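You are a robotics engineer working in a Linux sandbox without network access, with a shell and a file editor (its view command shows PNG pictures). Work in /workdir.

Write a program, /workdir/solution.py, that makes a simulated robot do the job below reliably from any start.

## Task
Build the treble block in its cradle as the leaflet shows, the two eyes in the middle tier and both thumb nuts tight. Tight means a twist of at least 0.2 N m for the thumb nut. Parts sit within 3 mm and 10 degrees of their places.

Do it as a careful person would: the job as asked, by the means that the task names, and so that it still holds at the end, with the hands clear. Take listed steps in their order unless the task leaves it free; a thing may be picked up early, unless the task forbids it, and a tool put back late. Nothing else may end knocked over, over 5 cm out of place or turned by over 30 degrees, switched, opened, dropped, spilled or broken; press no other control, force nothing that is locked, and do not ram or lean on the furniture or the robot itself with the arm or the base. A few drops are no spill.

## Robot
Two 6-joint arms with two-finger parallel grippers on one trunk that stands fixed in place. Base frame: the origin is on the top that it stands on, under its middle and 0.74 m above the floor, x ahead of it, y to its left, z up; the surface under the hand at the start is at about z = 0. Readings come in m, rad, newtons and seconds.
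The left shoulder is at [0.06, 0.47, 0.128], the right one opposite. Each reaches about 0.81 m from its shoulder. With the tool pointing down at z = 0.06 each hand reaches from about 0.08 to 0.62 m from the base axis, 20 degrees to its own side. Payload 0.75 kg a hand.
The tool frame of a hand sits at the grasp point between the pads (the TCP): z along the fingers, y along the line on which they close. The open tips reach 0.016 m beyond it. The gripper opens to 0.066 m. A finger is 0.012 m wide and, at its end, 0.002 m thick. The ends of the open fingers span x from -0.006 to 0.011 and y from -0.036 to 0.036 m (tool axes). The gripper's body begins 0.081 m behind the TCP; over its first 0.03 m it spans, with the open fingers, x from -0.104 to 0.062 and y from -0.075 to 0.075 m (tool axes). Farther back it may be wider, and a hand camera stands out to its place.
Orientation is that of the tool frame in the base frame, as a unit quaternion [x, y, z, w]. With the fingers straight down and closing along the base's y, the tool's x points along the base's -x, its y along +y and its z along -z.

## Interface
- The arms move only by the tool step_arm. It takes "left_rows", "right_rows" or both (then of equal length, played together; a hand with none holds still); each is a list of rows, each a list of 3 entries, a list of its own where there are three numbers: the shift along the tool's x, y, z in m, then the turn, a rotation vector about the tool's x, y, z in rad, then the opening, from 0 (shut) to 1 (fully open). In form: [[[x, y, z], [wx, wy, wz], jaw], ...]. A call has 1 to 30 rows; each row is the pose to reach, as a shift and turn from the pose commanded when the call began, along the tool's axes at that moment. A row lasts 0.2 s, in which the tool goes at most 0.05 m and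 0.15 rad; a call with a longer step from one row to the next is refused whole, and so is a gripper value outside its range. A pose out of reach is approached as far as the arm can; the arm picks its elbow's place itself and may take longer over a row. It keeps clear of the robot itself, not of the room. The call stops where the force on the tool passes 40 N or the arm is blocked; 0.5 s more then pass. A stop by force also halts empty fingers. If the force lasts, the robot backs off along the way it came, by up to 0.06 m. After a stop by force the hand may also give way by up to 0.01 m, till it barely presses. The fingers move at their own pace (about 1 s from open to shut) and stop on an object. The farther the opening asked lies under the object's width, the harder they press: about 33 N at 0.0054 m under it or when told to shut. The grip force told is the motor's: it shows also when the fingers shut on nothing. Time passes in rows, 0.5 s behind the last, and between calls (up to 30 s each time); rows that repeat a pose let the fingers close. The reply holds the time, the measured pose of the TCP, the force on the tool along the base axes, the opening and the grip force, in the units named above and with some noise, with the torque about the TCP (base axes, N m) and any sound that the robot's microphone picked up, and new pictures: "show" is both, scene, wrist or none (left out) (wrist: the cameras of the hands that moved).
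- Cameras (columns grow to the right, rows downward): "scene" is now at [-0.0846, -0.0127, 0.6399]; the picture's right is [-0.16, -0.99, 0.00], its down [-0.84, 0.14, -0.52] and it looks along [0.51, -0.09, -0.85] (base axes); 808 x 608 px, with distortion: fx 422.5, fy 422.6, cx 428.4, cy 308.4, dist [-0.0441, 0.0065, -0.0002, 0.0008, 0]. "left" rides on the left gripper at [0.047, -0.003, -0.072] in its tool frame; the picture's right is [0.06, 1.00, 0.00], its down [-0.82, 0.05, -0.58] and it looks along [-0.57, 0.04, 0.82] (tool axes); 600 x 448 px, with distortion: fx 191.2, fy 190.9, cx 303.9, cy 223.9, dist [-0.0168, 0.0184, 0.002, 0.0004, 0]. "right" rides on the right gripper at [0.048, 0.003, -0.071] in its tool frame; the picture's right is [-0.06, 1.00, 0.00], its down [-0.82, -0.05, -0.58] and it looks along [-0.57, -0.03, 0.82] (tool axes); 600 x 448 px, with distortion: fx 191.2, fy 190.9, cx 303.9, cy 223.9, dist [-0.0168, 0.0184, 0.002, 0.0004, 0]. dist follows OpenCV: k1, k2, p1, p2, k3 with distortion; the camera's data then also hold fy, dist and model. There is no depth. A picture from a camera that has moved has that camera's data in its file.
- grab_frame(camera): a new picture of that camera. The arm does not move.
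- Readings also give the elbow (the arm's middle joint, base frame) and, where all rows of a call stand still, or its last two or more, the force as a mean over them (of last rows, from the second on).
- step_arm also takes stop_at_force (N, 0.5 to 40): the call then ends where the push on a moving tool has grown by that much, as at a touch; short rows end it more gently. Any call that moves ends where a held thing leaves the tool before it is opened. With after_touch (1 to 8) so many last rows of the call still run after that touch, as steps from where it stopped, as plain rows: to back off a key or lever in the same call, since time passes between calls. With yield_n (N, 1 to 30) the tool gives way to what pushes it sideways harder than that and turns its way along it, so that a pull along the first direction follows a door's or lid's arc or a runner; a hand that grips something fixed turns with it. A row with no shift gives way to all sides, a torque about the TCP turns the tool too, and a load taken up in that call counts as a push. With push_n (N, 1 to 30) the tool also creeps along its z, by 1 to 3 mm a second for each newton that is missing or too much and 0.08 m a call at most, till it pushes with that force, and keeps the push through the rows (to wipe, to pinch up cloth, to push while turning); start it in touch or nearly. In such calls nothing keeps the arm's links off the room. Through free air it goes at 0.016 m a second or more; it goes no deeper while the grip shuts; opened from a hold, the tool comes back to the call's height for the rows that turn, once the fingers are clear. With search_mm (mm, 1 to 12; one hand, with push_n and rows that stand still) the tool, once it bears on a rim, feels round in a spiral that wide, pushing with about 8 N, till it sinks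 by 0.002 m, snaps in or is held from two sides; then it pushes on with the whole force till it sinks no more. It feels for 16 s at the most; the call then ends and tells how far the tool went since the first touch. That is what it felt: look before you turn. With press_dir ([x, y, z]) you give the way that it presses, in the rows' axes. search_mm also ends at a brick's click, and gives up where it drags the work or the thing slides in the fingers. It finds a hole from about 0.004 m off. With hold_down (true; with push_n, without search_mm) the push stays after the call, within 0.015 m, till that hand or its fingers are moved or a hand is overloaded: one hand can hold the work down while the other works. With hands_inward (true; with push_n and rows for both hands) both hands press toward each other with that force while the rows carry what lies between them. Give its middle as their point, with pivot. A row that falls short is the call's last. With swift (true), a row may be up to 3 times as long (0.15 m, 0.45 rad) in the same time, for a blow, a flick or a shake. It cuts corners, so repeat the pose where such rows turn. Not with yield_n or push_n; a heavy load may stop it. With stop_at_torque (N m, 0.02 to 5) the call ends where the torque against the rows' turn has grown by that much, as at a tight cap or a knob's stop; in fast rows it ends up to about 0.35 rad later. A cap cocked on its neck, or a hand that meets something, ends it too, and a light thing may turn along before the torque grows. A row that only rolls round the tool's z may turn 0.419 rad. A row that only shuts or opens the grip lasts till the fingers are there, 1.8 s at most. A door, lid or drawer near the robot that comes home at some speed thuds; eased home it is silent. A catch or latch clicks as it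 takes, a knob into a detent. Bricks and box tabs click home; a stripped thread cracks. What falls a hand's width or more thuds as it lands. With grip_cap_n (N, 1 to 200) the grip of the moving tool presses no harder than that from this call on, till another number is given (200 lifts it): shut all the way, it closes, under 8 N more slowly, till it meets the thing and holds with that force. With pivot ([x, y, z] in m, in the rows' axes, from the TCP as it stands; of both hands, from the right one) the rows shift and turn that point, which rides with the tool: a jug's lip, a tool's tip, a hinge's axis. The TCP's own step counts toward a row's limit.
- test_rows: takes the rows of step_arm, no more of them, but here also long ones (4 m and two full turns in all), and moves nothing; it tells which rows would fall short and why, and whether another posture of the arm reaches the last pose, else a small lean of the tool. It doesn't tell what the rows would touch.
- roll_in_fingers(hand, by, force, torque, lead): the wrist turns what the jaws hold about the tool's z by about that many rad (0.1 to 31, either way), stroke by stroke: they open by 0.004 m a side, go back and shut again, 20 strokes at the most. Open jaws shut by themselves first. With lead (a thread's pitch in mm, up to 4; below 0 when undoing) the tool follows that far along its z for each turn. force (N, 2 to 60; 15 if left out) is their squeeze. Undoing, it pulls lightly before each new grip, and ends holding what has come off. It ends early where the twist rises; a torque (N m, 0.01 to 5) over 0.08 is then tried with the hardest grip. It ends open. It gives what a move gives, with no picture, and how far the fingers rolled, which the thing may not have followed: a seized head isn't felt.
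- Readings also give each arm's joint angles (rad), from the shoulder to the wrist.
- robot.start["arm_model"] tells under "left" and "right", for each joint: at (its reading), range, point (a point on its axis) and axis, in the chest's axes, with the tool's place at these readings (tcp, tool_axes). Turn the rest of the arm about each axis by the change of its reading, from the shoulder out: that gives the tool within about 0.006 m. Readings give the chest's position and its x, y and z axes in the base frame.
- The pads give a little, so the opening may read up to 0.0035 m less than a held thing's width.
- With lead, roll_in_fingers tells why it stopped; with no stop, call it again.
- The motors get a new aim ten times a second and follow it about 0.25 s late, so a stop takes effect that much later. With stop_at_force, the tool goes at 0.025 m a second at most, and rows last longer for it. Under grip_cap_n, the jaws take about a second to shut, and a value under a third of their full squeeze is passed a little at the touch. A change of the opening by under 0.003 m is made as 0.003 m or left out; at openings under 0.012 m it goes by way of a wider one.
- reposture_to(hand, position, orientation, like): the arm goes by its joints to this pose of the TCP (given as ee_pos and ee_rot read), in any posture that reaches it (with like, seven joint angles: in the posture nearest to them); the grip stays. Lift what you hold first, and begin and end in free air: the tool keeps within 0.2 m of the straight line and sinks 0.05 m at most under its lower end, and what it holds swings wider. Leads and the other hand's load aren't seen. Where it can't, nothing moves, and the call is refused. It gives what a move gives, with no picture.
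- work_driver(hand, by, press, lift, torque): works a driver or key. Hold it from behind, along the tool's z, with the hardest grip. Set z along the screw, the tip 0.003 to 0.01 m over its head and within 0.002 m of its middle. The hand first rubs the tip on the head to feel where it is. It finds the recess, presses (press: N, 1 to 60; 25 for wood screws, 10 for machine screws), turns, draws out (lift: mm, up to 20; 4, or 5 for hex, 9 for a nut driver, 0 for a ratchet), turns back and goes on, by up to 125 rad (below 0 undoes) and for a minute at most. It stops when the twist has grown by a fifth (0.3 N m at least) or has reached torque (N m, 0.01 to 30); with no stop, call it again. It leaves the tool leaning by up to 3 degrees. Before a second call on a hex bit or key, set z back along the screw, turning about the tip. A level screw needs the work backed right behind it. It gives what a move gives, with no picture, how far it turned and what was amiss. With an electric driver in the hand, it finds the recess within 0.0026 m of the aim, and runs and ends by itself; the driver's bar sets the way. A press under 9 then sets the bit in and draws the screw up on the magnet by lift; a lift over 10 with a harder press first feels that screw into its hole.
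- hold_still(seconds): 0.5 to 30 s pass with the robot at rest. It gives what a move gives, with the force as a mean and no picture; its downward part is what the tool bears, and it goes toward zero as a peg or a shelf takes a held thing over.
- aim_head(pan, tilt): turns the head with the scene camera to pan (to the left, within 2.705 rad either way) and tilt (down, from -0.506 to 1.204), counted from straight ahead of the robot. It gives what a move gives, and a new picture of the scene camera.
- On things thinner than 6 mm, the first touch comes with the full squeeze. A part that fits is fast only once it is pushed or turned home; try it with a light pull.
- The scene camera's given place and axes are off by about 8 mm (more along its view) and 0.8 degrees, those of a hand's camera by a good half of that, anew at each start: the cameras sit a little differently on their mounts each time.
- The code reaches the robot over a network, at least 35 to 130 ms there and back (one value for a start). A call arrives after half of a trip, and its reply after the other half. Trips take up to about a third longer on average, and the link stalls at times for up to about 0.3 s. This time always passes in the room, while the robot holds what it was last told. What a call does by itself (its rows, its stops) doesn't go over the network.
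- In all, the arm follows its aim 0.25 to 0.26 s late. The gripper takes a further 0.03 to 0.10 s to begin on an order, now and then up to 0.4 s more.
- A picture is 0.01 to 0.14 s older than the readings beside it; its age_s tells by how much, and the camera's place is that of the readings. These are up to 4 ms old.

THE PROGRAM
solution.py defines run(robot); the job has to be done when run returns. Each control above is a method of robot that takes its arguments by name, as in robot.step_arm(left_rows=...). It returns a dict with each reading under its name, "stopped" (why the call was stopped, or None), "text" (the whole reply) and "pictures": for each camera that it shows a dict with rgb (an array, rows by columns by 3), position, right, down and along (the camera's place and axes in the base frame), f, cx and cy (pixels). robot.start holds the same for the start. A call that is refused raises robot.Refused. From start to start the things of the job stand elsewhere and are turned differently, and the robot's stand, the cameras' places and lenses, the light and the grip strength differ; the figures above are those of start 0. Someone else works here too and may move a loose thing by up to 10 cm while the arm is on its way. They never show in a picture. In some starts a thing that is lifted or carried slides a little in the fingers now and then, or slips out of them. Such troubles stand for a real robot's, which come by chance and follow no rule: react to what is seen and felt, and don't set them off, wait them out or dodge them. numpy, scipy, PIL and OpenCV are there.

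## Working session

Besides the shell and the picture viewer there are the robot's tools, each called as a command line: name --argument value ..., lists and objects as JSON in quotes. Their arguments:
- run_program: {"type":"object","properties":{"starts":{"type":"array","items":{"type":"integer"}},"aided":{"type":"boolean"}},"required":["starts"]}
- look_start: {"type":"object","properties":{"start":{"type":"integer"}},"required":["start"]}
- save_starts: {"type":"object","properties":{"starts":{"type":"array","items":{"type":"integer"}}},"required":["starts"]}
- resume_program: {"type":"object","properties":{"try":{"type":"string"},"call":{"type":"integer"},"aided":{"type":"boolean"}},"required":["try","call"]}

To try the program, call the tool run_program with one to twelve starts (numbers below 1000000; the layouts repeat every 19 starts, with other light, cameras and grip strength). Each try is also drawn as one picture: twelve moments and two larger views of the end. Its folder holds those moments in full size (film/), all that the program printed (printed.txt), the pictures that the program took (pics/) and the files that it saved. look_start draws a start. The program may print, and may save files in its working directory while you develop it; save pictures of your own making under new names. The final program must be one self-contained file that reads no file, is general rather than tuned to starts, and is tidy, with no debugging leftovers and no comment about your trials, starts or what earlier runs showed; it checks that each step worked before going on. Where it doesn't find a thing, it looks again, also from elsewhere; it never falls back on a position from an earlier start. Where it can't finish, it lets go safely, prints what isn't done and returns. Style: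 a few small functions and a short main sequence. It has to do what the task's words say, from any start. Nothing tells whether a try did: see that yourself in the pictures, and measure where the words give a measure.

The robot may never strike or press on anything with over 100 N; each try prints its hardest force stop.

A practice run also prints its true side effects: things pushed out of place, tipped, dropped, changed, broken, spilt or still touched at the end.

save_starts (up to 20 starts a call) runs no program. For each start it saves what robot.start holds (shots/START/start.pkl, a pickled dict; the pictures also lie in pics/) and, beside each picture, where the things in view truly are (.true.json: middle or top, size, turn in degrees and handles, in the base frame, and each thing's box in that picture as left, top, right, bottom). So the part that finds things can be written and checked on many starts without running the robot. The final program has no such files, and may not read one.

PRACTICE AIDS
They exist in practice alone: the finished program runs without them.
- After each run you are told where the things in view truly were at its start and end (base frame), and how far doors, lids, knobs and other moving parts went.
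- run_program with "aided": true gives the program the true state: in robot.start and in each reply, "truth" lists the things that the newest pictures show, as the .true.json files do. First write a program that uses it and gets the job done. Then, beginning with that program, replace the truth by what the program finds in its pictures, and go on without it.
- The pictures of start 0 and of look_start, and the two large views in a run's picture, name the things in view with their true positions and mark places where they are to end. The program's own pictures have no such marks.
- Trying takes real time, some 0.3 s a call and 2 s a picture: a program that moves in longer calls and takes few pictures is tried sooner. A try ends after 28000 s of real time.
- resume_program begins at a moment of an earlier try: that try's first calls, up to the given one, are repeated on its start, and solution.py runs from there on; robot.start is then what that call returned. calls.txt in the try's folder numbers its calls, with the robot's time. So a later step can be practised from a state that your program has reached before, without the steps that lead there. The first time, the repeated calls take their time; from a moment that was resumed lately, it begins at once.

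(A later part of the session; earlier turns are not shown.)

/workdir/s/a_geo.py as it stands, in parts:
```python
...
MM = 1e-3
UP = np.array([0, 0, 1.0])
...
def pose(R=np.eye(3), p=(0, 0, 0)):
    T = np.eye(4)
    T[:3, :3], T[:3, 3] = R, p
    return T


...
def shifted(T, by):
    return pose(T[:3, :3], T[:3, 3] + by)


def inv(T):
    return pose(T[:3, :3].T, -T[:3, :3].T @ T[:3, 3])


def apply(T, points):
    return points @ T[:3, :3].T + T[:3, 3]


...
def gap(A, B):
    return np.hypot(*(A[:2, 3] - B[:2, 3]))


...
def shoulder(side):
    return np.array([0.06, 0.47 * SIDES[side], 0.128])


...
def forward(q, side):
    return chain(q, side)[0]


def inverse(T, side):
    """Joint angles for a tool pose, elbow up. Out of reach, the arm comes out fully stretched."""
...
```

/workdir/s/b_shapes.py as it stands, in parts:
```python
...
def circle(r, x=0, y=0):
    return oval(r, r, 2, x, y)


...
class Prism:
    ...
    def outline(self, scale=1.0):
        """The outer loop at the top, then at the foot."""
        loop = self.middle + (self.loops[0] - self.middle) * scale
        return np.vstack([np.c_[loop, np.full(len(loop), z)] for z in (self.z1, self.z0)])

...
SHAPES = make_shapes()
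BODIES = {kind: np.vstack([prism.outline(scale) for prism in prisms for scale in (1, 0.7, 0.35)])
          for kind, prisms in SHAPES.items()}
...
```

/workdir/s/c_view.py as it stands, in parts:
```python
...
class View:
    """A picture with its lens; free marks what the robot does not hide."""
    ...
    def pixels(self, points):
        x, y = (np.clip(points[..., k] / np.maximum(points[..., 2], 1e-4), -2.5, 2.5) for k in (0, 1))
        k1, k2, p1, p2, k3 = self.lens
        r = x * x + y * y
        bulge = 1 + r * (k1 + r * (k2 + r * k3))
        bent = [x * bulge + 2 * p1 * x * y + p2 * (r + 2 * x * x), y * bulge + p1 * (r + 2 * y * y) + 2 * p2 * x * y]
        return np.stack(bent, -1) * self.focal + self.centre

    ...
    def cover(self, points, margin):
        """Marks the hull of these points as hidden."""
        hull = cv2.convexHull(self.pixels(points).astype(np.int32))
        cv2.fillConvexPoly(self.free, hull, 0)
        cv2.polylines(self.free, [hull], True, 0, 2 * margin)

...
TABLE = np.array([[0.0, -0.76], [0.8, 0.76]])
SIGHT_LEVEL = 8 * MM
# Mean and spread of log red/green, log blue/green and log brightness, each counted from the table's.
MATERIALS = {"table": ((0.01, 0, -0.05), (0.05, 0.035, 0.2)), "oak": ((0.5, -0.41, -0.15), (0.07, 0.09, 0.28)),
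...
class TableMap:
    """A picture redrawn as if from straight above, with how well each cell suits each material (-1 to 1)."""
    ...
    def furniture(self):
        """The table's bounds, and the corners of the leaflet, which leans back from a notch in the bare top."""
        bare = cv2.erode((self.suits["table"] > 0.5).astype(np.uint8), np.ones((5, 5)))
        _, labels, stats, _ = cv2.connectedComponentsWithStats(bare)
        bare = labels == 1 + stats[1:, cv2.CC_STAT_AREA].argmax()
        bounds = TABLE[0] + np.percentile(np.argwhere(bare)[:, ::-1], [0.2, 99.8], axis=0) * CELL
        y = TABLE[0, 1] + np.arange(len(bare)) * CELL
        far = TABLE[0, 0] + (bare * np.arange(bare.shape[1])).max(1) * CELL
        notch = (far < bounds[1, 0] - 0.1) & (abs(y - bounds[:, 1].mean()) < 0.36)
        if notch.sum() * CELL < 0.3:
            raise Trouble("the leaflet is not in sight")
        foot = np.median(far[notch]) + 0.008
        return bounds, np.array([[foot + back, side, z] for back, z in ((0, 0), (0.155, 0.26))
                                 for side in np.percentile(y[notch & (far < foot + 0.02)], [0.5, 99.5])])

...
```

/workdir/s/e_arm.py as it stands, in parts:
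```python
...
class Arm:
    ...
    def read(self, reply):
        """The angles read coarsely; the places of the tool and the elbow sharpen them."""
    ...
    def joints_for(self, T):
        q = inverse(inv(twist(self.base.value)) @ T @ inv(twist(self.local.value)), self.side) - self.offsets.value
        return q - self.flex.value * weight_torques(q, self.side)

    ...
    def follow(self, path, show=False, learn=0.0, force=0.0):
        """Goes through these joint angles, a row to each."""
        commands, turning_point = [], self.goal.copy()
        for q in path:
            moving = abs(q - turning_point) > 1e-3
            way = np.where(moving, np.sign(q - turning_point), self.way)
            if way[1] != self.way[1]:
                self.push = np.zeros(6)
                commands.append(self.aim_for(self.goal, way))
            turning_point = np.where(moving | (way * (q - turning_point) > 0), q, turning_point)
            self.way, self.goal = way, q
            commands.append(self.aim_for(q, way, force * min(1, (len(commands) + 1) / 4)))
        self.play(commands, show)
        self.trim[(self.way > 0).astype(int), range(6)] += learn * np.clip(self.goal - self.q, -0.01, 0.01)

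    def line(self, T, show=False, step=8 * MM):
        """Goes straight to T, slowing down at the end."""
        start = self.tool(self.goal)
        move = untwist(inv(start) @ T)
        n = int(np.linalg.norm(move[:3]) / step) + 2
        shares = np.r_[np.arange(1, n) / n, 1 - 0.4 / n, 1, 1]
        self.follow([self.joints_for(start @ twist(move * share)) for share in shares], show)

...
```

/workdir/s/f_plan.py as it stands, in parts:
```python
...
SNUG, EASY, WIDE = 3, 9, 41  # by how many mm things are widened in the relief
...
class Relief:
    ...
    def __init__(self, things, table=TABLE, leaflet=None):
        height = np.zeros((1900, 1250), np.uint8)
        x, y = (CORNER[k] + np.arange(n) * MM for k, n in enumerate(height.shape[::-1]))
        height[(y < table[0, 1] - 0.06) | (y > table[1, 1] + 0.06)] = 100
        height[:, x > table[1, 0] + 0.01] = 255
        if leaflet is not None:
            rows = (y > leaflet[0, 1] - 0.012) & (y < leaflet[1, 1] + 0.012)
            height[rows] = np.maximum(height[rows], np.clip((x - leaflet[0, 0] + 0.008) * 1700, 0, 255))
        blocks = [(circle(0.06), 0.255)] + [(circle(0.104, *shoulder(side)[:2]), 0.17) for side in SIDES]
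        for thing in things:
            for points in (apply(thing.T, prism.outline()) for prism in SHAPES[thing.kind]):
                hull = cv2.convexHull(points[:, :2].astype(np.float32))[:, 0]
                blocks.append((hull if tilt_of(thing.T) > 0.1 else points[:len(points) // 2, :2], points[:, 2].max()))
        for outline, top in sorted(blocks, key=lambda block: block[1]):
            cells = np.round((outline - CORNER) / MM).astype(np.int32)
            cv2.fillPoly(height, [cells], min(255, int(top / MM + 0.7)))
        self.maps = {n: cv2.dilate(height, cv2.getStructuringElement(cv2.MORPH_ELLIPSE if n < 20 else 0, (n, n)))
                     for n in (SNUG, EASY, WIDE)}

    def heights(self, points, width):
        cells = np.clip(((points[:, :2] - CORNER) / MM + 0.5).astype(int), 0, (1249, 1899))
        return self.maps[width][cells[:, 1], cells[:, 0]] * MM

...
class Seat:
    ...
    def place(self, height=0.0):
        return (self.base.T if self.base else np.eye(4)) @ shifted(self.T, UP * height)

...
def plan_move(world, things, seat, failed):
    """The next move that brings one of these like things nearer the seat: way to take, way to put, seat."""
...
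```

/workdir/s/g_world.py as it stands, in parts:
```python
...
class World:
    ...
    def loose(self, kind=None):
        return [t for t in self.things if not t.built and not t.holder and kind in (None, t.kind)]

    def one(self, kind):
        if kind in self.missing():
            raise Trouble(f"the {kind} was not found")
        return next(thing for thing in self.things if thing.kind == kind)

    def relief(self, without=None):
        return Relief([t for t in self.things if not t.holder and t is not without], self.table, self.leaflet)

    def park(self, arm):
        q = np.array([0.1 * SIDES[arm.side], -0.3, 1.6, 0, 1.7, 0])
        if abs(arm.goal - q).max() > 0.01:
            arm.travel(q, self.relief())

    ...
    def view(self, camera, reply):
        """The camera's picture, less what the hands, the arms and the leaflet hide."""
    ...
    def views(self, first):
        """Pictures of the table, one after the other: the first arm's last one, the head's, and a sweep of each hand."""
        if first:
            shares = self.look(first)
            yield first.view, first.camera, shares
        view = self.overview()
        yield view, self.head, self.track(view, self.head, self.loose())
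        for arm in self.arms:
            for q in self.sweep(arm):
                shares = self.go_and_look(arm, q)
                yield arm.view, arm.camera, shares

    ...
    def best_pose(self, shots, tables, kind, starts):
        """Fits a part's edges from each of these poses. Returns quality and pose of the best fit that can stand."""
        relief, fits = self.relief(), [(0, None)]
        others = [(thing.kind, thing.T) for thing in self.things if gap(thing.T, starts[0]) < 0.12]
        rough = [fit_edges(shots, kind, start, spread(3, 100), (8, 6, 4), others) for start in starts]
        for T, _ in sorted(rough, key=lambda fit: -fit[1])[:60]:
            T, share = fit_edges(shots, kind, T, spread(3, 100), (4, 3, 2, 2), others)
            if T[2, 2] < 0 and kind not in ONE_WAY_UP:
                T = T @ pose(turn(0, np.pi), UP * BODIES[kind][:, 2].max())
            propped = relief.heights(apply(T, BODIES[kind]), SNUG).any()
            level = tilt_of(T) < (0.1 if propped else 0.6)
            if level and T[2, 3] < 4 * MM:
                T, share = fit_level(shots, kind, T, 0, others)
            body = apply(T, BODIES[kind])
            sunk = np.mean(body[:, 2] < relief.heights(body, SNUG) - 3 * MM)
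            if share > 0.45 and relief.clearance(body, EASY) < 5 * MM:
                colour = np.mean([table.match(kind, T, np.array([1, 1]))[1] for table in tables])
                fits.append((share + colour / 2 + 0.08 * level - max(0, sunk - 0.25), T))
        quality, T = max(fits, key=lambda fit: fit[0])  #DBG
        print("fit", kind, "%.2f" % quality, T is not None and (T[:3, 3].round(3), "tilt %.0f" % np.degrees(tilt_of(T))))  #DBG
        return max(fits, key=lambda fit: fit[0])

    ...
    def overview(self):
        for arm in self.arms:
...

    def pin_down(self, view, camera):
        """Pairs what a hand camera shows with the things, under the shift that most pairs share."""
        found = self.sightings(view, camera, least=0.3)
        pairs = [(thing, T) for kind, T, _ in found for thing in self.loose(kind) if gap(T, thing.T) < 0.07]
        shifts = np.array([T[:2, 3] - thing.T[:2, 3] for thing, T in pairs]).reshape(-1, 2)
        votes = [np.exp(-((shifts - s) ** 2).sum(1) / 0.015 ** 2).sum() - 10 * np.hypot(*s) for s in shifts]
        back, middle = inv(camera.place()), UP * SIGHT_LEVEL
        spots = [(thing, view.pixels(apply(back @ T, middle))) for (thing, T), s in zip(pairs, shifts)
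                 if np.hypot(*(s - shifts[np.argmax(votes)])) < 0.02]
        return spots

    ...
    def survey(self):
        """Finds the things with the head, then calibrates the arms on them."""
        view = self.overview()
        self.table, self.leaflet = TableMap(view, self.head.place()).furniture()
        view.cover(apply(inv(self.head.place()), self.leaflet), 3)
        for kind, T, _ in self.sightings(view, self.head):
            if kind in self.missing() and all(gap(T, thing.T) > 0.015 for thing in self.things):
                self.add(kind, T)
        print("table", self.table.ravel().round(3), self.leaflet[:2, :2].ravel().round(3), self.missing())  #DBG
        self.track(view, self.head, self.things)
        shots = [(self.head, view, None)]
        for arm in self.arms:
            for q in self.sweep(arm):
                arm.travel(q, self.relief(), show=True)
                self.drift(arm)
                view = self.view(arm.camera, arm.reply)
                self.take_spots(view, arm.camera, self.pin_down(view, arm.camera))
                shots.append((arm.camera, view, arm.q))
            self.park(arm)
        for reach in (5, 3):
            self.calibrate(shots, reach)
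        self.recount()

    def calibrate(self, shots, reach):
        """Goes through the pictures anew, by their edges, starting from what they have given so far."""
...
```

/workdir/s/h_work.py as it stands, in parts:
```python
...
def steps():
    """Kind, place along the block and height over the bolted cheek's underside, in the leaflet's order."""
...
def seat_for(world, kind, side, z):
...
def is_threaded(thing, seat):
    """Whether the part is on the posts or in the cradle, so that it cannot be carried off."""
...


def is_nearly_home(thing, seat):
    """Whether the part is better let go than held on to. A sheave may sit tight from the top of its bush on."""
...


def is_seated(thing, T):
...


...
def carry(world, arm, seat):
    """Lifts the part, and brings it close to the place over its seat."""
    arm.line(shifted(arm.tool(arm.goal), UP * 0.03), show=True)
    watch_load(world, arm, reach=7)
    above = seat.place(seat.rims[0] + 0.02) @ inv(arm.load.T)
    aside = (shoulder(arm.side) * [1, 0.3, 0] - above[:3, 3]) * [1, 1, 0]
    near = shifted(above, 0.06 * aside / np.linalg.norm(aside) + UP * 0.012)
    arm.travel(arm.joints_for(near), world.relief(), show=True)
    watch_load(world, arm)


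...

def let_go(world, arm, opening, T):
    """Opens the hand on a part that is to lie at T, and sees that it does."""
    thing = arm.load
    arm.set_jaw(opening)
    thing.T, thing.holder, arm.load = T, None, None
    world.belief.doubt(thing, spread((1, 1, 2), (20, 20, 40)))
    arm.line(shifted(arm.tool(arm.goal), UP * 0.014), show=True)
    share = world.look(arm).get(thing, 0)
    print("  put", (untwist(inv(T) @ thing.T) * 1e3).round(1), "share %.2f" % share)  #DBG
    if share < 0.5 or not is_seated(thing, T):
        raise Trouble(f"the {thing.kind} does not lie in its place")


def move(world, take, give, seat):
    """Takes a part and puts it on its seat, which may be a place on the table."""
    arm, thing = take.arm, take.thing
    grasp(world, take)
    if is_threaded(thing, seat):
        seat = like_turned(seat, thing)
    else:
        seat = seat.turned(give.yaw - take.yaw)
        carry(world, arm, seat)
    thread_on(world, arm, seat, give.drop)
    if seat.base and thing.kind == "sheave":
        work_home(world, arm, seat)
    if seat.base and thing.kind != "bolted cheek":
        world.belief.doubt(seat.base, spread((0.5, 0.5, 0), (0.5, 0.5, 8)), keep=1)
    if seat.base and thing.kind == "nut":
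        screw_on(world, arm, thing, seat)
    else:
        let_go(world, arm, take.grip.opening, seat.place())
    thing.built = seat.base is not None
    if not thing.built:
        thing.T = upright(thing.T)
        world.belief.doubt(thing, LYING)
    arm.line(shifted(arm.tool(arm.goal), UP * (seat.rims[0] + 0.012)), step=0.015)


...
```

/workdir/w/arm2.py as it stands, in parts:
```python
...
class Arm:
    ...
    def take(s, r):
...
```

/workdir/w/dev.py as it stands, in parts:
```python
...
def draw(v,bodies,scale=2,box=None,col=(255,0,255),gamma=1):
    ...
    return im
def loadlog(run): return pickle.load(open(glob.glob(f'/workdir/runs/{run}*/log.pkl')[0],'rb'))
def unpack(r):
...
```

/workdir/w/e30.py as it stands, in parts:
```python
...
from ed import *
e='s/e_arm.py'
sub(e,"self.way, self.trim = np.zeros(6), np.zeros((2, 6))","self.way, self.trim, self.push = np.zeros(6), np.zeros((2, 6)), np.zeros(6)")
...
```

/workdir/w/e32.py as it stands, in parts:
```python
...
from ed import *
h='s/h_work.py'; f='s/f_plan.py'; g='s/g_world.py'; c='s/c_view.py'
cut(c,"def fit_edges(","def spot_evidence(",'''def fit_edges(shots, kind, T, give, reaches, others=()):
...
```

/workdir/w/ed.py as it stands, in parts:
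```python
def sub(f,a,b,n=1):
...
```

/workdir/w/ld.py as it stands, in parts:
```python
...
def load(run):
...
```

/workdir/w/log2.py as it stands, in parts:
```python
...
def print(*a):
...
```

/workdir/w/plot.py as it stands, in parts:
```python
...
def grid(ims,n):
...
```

```bash
cd /workdir; cat > w/snap.py <<'E'
"""load a snapshot of a run offline"""
from dev import *
import io
class _U(pickle.Unpickler):
    def persistent_load(s,n): return None if n in('robot','none','reply') else globals()[n]
def snap(run,k): return _U(io.BytesIO(pickle.load(open(glob.glob(f'runs/{run}*/states.pkl')[0],'rb'))[k][1])).load()
E
cat > w/t39.py <<'E'
from snap import *
ims=[]
for run in sys.argv[1:]:
    w=snap(run,0); log=loadlog(run); r=[unpack(l[2]) for l in log if l[0]=='aim_head'][1]
    old=w.leaflet; w.leaflet=None
    for a in w.arms: a.read(r)
    v=w.view(w.head,r); B,l=TableMap(v,w.head.place()).furniture(); c=w.one('cradle').T[:3,3]
    print(run,'old',(old[:2,:2]-c[:2]).ravel().round(3),'new',(l[:2,:2]-c[:2]).ravel().round(3),B.ravel().round(3),w.table.ravel().round(3))
    L=pickle.load(open(glob.glob(f'runs/{run}*/looks.pkl')[0],'rb'))
    if run==sys.argv[1]:
      for i in (0,1):
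        n,side,cam,th,free,tool=L[i]; v=View(unpack(log[n][2])['pictures'][side]); im=draw(v,[],1.3,gamma=.7)
        for q,col in((old,(0,0,255)),(l,(0,255,0))):
            for a,b in((0,1),(0,2),(1,3)):
                P=apply(inv(cam),np.linspace(q[a],q[b],100))
                for u in v.pixels(P[P[:,2]>.02])*1.3: cv2.circle(im,tuple(u.astype(int)),1,col,-1)
        ims.append(im)
cv2.imwrite('w/a.png',grid(ims,2))
E
python3 w/t39.py 033_start35 033_start47 029_start41 028_start40
```

```text
033_start35 old [ 0.213 -0.221  0.213  0.224] new [ 0.205 -0.223  0.205  0.22 ] [ 0.002 -0.706  0.798  0.568] [ 0.002 -0.702  0.798  0.575]
033_start47 old [ 0.21  -0.219  0.21   0.217] new [ 0.212 -0.219  0.212  0.214] [ 0.002 -0.652  0.756  0.623] [ 0.002 -0.648  0.758  0.629]
029_start41 old [ 0.205 -0.207  0.205  0.223] new [ 0.216 -0.214  0.216  0.218] [ 0.002 -0.652  0.798  0.621] [ 0.002 -0.643  0.788  0.628]
028_start40 old [ 0.238 -0.228  0.238  0.214] new [ 0.215 -0.216  0.215  0.216] [ 0.002 -0.608  0.798  0.665] [ 0.002 -0.633  0.798  0.671]
```

View /workdir/w/a.png

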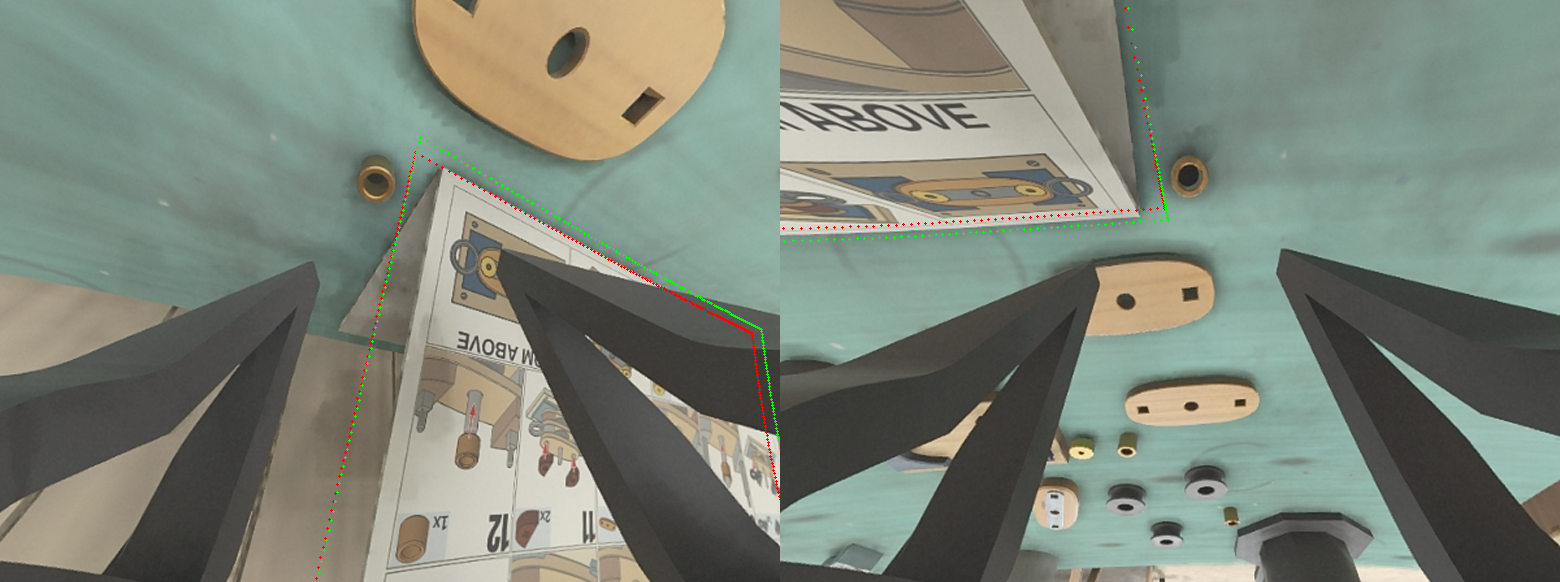

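```bash
cd /workdir; grep -n "^\[32[0-8]\|^\[29[5-9]\|^\[30[0-4]" runs/033_start35/detail.txt | cut -c1-170; python3 w/lk.py 033_start35 110 111 112 116 117 118
```

```text
188:[295 L109]   STEP 12 wooden spacer
189:[295 L109] plan wooden spacer 10.9 left stopover w 54 lean -25 drop 0 take 5.1 put 0.4 [0.48 0.01]
190:[298 L110]   pick [1.  0.6 0. ] share 0.82
191:[299 L111]   pick [1.  0.  0.3] share 0.86
192:[300 L111]   width 51.8 of 53.6 23.8
193:[303 L112]   STOP out of reach ["left hand out of reach, approached as far as the arm can: row 19 (row 19: the arm would meet the robot's body; short by 0.008 m and 0
194:[304 L112] Trying again, as the left arm was held up: out of reach
196:[321 L115] fit wooden spacer 1.44 (array([0.477, 0.009, 0.   ]), 'tilt 0')
197:[321 L115] plan wooden spacer 11.7 left stopover w 54 lean 25 drop 0 take 4.8 put 0.4 [0.48 0.01]
198:[323 L116]   pick [ 0.2  0.5 -0.1] share 0.96
199:[324 L117]   pick [ 0.1 -0.6  0.8] share 0.93
200:[325 L117]   STOP stopped in row 3 (left hand): the held thing left the tool; the commanded pose is now the measured one [] [-0.27, -0.25, 0.1] 0.0
201:[326 L117] Trying again, as the left arm was held up: stopped in row 3 (left hand): the held thing left the tool; the commanded pose is now the measured one
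202:[328 L118] gone [('wooden spacer', array([0.477, 0.008]), 0)]
203:[328 L118] examine wooden spacer [0.398 0.021 0.008] 3
```

View /workdir/w/a.png

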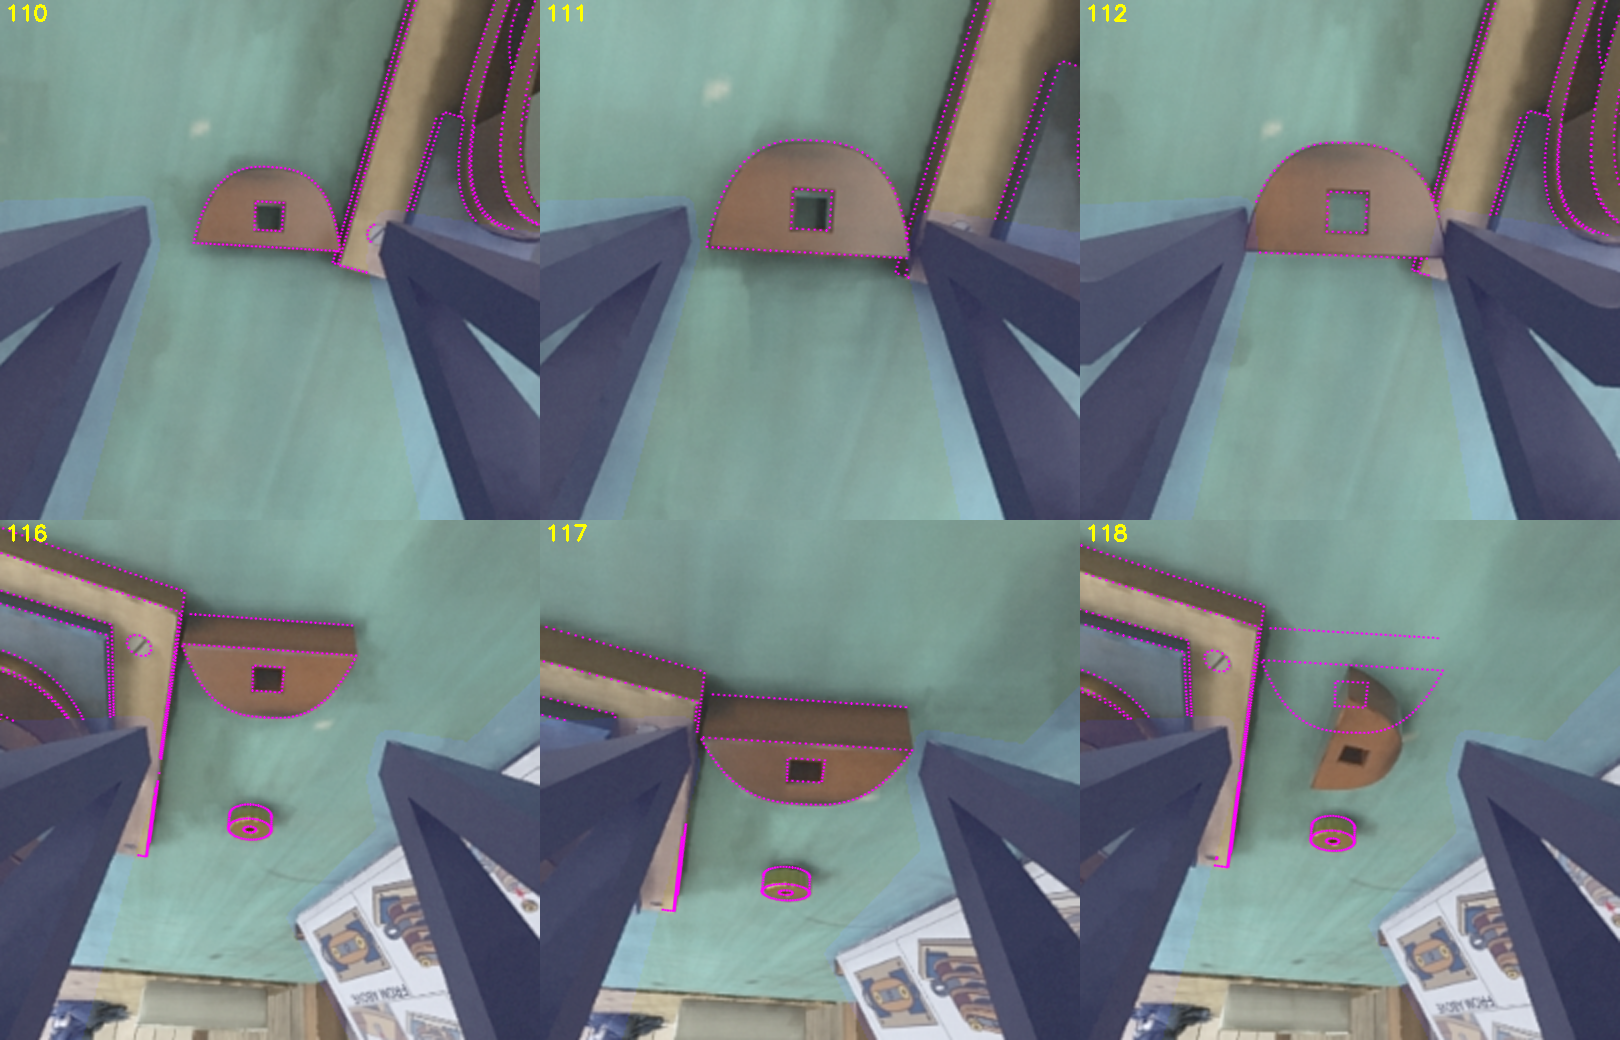

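```bash
cd /workdir; cat > /tmp/e1.py <<'E'
import sys; sys.path.insert(0,'w')
from ed import *
# leaflet
sub('s/c_view.py','''        return bounds, np.array([[foot + back, side, z] for back, z in ((0, 0), (0.155, 0.26))
                                 for side in np.percentile(y[notch & (far < foot + 0.02)], [0.5, 99.5])])''',
'''        middle = np.percentile(y[notch & (far < foot + 0.02)], [0.5, 99.5]).mean()
        return bounds, np.array([[foot + back, middle + side, z] for back, z in ((0, 0), (0.155, 0.26))
                                 for side in (-A3_WIDTH / 2, A3_WIDTH / 2)])''')
sub('s/c_view.py','SIGHT_LEVEL = 8 * MM\n','SIGHT_LEVEL, A3_WIDTH = 8 * MM, 420 * MM\n')
sub('s/f_plan.py','(y > leaflet[0, 1] - 0.012) & (y < leaflet[1, 1] + 0.012)','(y > leaflet[0, 1] - 0.004) & (y < leaflet[1, 1] + 0.004)')
sub('s/f_plan.py','circle(0.104,','circle(0.109,')
sub('s/g_world.py','''    def pin_down(''','''    def find_furniture(self):
        """Finds the table's edges and the leaflet. Returns the head's picture."""
        for arm in self.arms:
            self.park(arm)
        self.leaflet = None
        view = self.overview()
        self.table, self.leaflet = TableMap(view, self.head.place()).furniture()
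        view.cover(apply(inv(self.head.place()), self.leaflet), 8)
        return view

    def pin_down(''')
sub('s/g_world.py','''        view = self.overview()
        self.table, self.leaflet = TableMap(view, self.head.place()).furniture()
        view.cover(apply(inv(self.head.place()), self.leaflet), 3)
        for kind''','''        view = self.find_furniture()
        for kind''')
sub('s/g_world.py','''            self.calibrate(shots, reach)
''','''            self.calibrate(shots, reach)
        self.find_furniture()
''')
# sunk
sub('s/g_world.py','''            body = apply(T, BODIES[kind])
            sunk = np.mean(body[:, 2] < relief.heights(body, SNUG) - 3 * MM)
''','''            body = apply(T, np.vstack([prism.outline() for prism in SHAPES[kind]]))
            sunk = np.mean(body[:, 2] < relief.heights(body, SNUG) - 3 * MM)
''')
sub('s/g_world.py','max(0, sunk - 0.25)','max(0, sunk - 0.1)')
# own base
sub('s/e_arm.py','''        for q in path:
            moving''','''        for q in map(self.clear_of_base, path):
            moving''')
sub('s/e_arm.py','''    def line(self''','''    def clear_of_base(self, q):
        """The robot keeps the fingers farther from the arm's base a little above the table than on it."""
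        T = forward(q, self.side)
        out = (T[:3, 3] - shoulder(self.side)) * [1, 1, 0]
        short = np.interp(T[2, 3], [0.016, 0.032, 0.095, 0.125], [0.118, 0.138, 0.138, 0.11]) / np.linalg.norm(out) - 1
        return inverse(shifted(T, out * short), self.side) if short > 0 else q

    def line(self''')
sub('s/h_work.py','''    near = shifted(above, 0.06 * aside / np.linalg.norm(aside) + UP * 0.012)''','''    near = shifted(above, (0.06 if seat.base else 0) * aside / np.linalg.norm(aside) + UP * 0.012)''')
sub('s/h_work.py','''def let_go(world, arm, opening, T):
    """Opens the hand on a part that is to lie at T, and sees that it does."""
    thing = arm.load
''','''def let_go(world, arm, opening, seat):
    """Opens the hand on a part, and sees that it lies in its place. The pin may hide a bush that is far down it."""
    thing, T = arm.load, seat.place()
    felt_home = thing.kind == "bush" and is_threaded(thing, seat) and is_nearly_home(thing, seat)
''')
sub('s/h_work.py','''    if share < 0.5 or not is_seated(thing, T):
''','''    if felt_home:
        thing.T = T
    elif share < 0.5 or not is_seated(thing, T):
''')
sub('s/h_work.py','take.grip.opening, seat.place())','take.grip.opening, seat)')
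E
python3 /tmp/e1.py; ./mk; cat > w/t40.py <<'E'
from snap import *
run,k=sys.argv[1],int(sys.argv[2]); w=snap(run,k); c=w.one('cradle').T[:3,3]; w.leaflet[:,1]=c[1]+np.array([-.21,.21,-.21,.21])-.002
st=steps()[k]; take,put,to=plan_move(w,w.loose(st[0]),seat_for(w,*st),[]); a=take.arm; T=forward(a.joints_for(take.tool),a.side); print(T[:3,3],gap(T,pose(p=shoulder(a.side))),to.place()[:3,3])
E
python3 w/t40.py 033_start35 13; python3 w/t40.py 033_start47 12; python3 w/t36.py 033_start35 3 38,39 38,39,40; python3 w/t36.py 033_start47 3 28,29 28,29,30 33,34;  python3 w/t36.py 030 14 8 8,17
```

```text
plan bush 1.5 right direct w 19 lean -15 drop 0 take 0.9 put 0.4 [ 0.62 -0.31]
[ 0.62  -0.307  0.018] 0.5835143884950899 [ 0.391 -0.071  0.078]
plan wooden spacer 10.3 left stopover w 54 lean -35 drop 0 take 3.4 put 0.5 [0.14 0.37]
[0.135 0.366 0.016] 0.12789237989746643 [0.13 0.03 0.  ]
 blobs 6 [[0.395, -0.077, 0.085], [0.425, -0.081, 0.019], [0.391, -0.031, 0.091], [0.403, -0.104, 0.031]]
 blobs 6 [[0.388, -0.065, 0.089]]
fit bush 1.17 (array([ 0.392, -0.071,  0.022]), 'tilt 3')
 time 0.4 7.3 [-0.4  0.7 -2.5 35.1 39.2  1.3]
 blobs 6 [[0.395, -0.077, 0.085], [0.425, -0.081, 0.019], [0.391, -0.031, 0.091], [0.403, -0.104, 0.031]]
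 blobs 6 [[0.388, -0.065, 0.089]]
 blobs 3 [[0.391, -0.031, 0.079], [0.386, -0.076, 0.065]]
fit bush 1.10 (array([ 0.392, -0.072,  0.022]), 'tilt 3')
 time 0.4 14.2 [  1.    0.7  -2.3  26.6 -49.2   0.9]
 blobs 9 [[0.34, -0.01, 0.093], [0.343, -0.057, 0.095]]
 blobs 4 [[0.349, -0.043, 0.032], [0.338, -0.023, 0.065]]
fit bush 0.54 (array([ 0.346, -0.018,  0.026]), 'tilt 8')
 time 0.3 6.8 [ -1.6  -3.4   1.7 -33.2 131.2  -0. ]
 blobs 9 [[0.34, -0.01, 0.093], [0.343, -0.057, 0.095]]
 blobs 4 [[0.349, -0.043, 0.032], [0.338, -0.023, 0.065]]
 blobs 6 [[0.373, -0.028, 0.019], [0.353, 0.01, 0.032], [0.344, -0.024, 0.048]]
fit bush 0.46 (array([ 0.357, -0.044,  0.036]), 'tilt 70')
 time 0.4 13.3 [ -27.6  -14.8   11.7 -863.6  981.1 1179.9]
 blobs 8 [[0.339, -0.01, 0.093]]
 blobs 4 [[0.338, -0.022, 0.07], [0.35, -0.043, 0.031]]
fit bush 0.62 (array([ 0.343, -0.005,  0.032]), 'tilt 90')
 time 0.2 5.7 [   11.2    -0.8     7.8  1656.3   876.9 -1686.4]
 blobs 2 [[0.393, -0.018, 0.115]]
fit sheave 0.41 (array([ 0.42 , -0.018,  0.024]), 'tilt 73')
 time 0.4 2.0 [  -2.4  -32.6  -54.4 -911.4 1031.6 1227.9]
 blobs 2 [[0.393, -0.018, 0.115]]
 blobs 2 [[0.377, -0.039, 0.085]]
fit sheave 0.02 (array([ 0.426, -0.002,  0.023]), 'tilt 88')
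 time 0.6 4.4 [   13.8   -38.1   -55.5 -1317.   1097.8  1359.3]
```

```bash
cd /workdir && wc -l s/*.py && grep -n "def best_pose" -A60 s/g_world.py
```

```text
  155 s/a_geo.py
  146 s/b_shapes.py
  288 s/c_view.py
  109 s/d_belief.py
  202 s/e_arm.py
  210 s/f_plan.py
  355 s/g_world.py
  396 s/h_work.py
   24 s/z_main.py
 1885 total
254:    def best_pose(self, shots, tables, kind, starts):
255-        """Fits a part's edges from each of these poses. Returns quality and pose of the best fit that can stand."""
256-        relief, fits = self.relief(), [(0, None)]
257-        others = [(thing.kind, thing.T) for thing in self.things if gap(thing.T, starts[0]) < 0.12]
258-        rough = [fit_edges(shots, kind, start, spread(3, 100), (8, 6, 4), others) for start in starts]
259-        for T, _ in sorted(rough, key=lambda fit: -fit[1])[:60]:
260-            T, share = fit_edges(shots, kind, T, spread(3, 100), (4, 3, 2, 2), others)
261-            if T[2, 2] < 0 and kind not in ONE_WAY_UP:
262-                T = T @ pose(turn(0, np.pi), UP * BODIES[kind][:, 2].max())
263-            propped = relief.heights(apply(T, BODIES[kind]), SNUG).any()
264-            level = tilt_of(T) < (0.1 if propped else 0.6)
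265-            if level and T[2, 3] < 4 * MM:
266-                T, share = fit_level(shots, kind, T, 0, others)
267-            body = apply(T, np.vstack([prism.outline() for prism in SHAPES[kind]]))
268-            sunk = np.mean(body[:, 2] < relief.heights(body, SNUG) - 3 * MM)
269-            if share > 0.45 and relief.clearance(body, EASY) < 5 * MM:
270-                colour = np.mean([table.match(kind, T, np.array([1, 1]))[1] for table in tables])
271-                fits.append((share + colour / 2 + 0.08 * level - max(0, sunk - 0.1), T))
272-        quality, T = max(fits, key=lambda fit: fit[0])  #DBG
273-        print("fit", kind, "%.2f" % quality, T is not None and (T[:3, 3].round(3), "tilt %.0f" % np.degrees(tilt_of(T))))  #DBG
274-        return max(fits, key=lambda fit: fit[0])
275-
276-    def sweep(self, arm):
277-        """Joint angles from which the hand's camera sees its half of the table, turned all sorts of ways."""
278-        relief, sign = self.relief(), -SIDES[arm.side]
279-        for heading, radius, height, lean, side_lean, roll in SWEEP:
280-            R = turn(2, sign * heading)
281-            T = pose(R @ turn(1, -lean) @ turn(0, sign * side_lean) @ DOWN @ turn(2, sign * roll),
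282-                     shoulder(arm.side) * [1, 1, 0] + R[:, 0] * radius + UP * height)
283-            q = inverse(T, arm.side)
284-            if room_to_limits(q) > 0 and relief.clearance(apply(T, arm.cloud()), WIDE) > 0.025:
285-                yield q
286-
287-    def overview(self):
288-        for arm in self.arms:
289-            self.park(arm)
290-        return self.view(self.head, self.robot.aim_head(pan=0.0, tilt=1.0))
291-
292-    def find_furniture(self):
293-        """Finds the table's edges and the leaflet. Returns the head's picture."""
294-        for arm in self.arms:
295-            self.park(arm)
296-        self.leaflet = None
297-        view = self.overview()
298-        self.table, self.leaflet = TableMap(view, self.head.place()).furniture()
299-        view.cover(apply(inv(self.head.place()), self.leaflet), 8)
300-        return view
301-
302-    def pin_down(self, view, camera):
303-        """Pairs what a hand camera shows with the things, under the shift that most pairs share."""
304-        found = self.sightings(view, camera, least=0.3)
305-        pairs = [(thing, T) for kind, T, _ in found for thing in self.loose(kind) if gap(T, thing.T) < 0.07]
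306-        shifts = np.array([T[:2, 3] - thing.T[:2, 3] for thing, T in pairs]).reshape(-1, 2)
307-        votes = [np.exp(-((shifts - s) ** 2).sum(1) / 0.015 ** 2).sum() - 10 * np.hypot(*s) for s in shifts]
308-        back, middle = inv(camera.place()), UP * SIGHT_LEVEL
309-        spots = [(thing, view.pixels(apply(back @ T, middle))) for (thing, T), s in zip(pairs, shifts)
310-                 if np.hypot(*(s - shifts[np.argmax(votes)])) < 0.02]
311-        return spots
312-
313-    def take_spots(self, view, camera, spots):
314-        self.belief.update(camera, lambda _: [
```

```bash
cd /workdir && cat mk && ls
```

```text
#!/bin/bash
cd /workdir
if [ "$1" = final ]; then cat s/[a-z]_*.py | grep -v '#DBG' > solution.py
else cat s/[a-z]_*.py w/log2.py > solution.py; fi
if [ "$1" = from ]; then python3 - "$2" "$3" <<'P'
import sys,glob,pickle,base64,zlib
d=glob.glob(f'runs/{sys.argv[1]}*/states.pkl')[0]; n,blob=pickle.load(open(d,'rb'))[int(sys.argv[2])]
open('solution.py','a').write(f"import base64,zlib\nRESUME=({n},zlib.decompress(base64.b64decode({base64.b64encode(zlib.compress(blob))!r}))); RESUME_STEP={sys.argv[2]}\n")
print(d.split('/')[1],'call',n)
P
fi
[ -n "$X" ] && echo "$X" >> solution.py
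python3 -m py_compile solution.py
__pycache__
mk
pics
runs
s
shots
solution.py
start0
w
```

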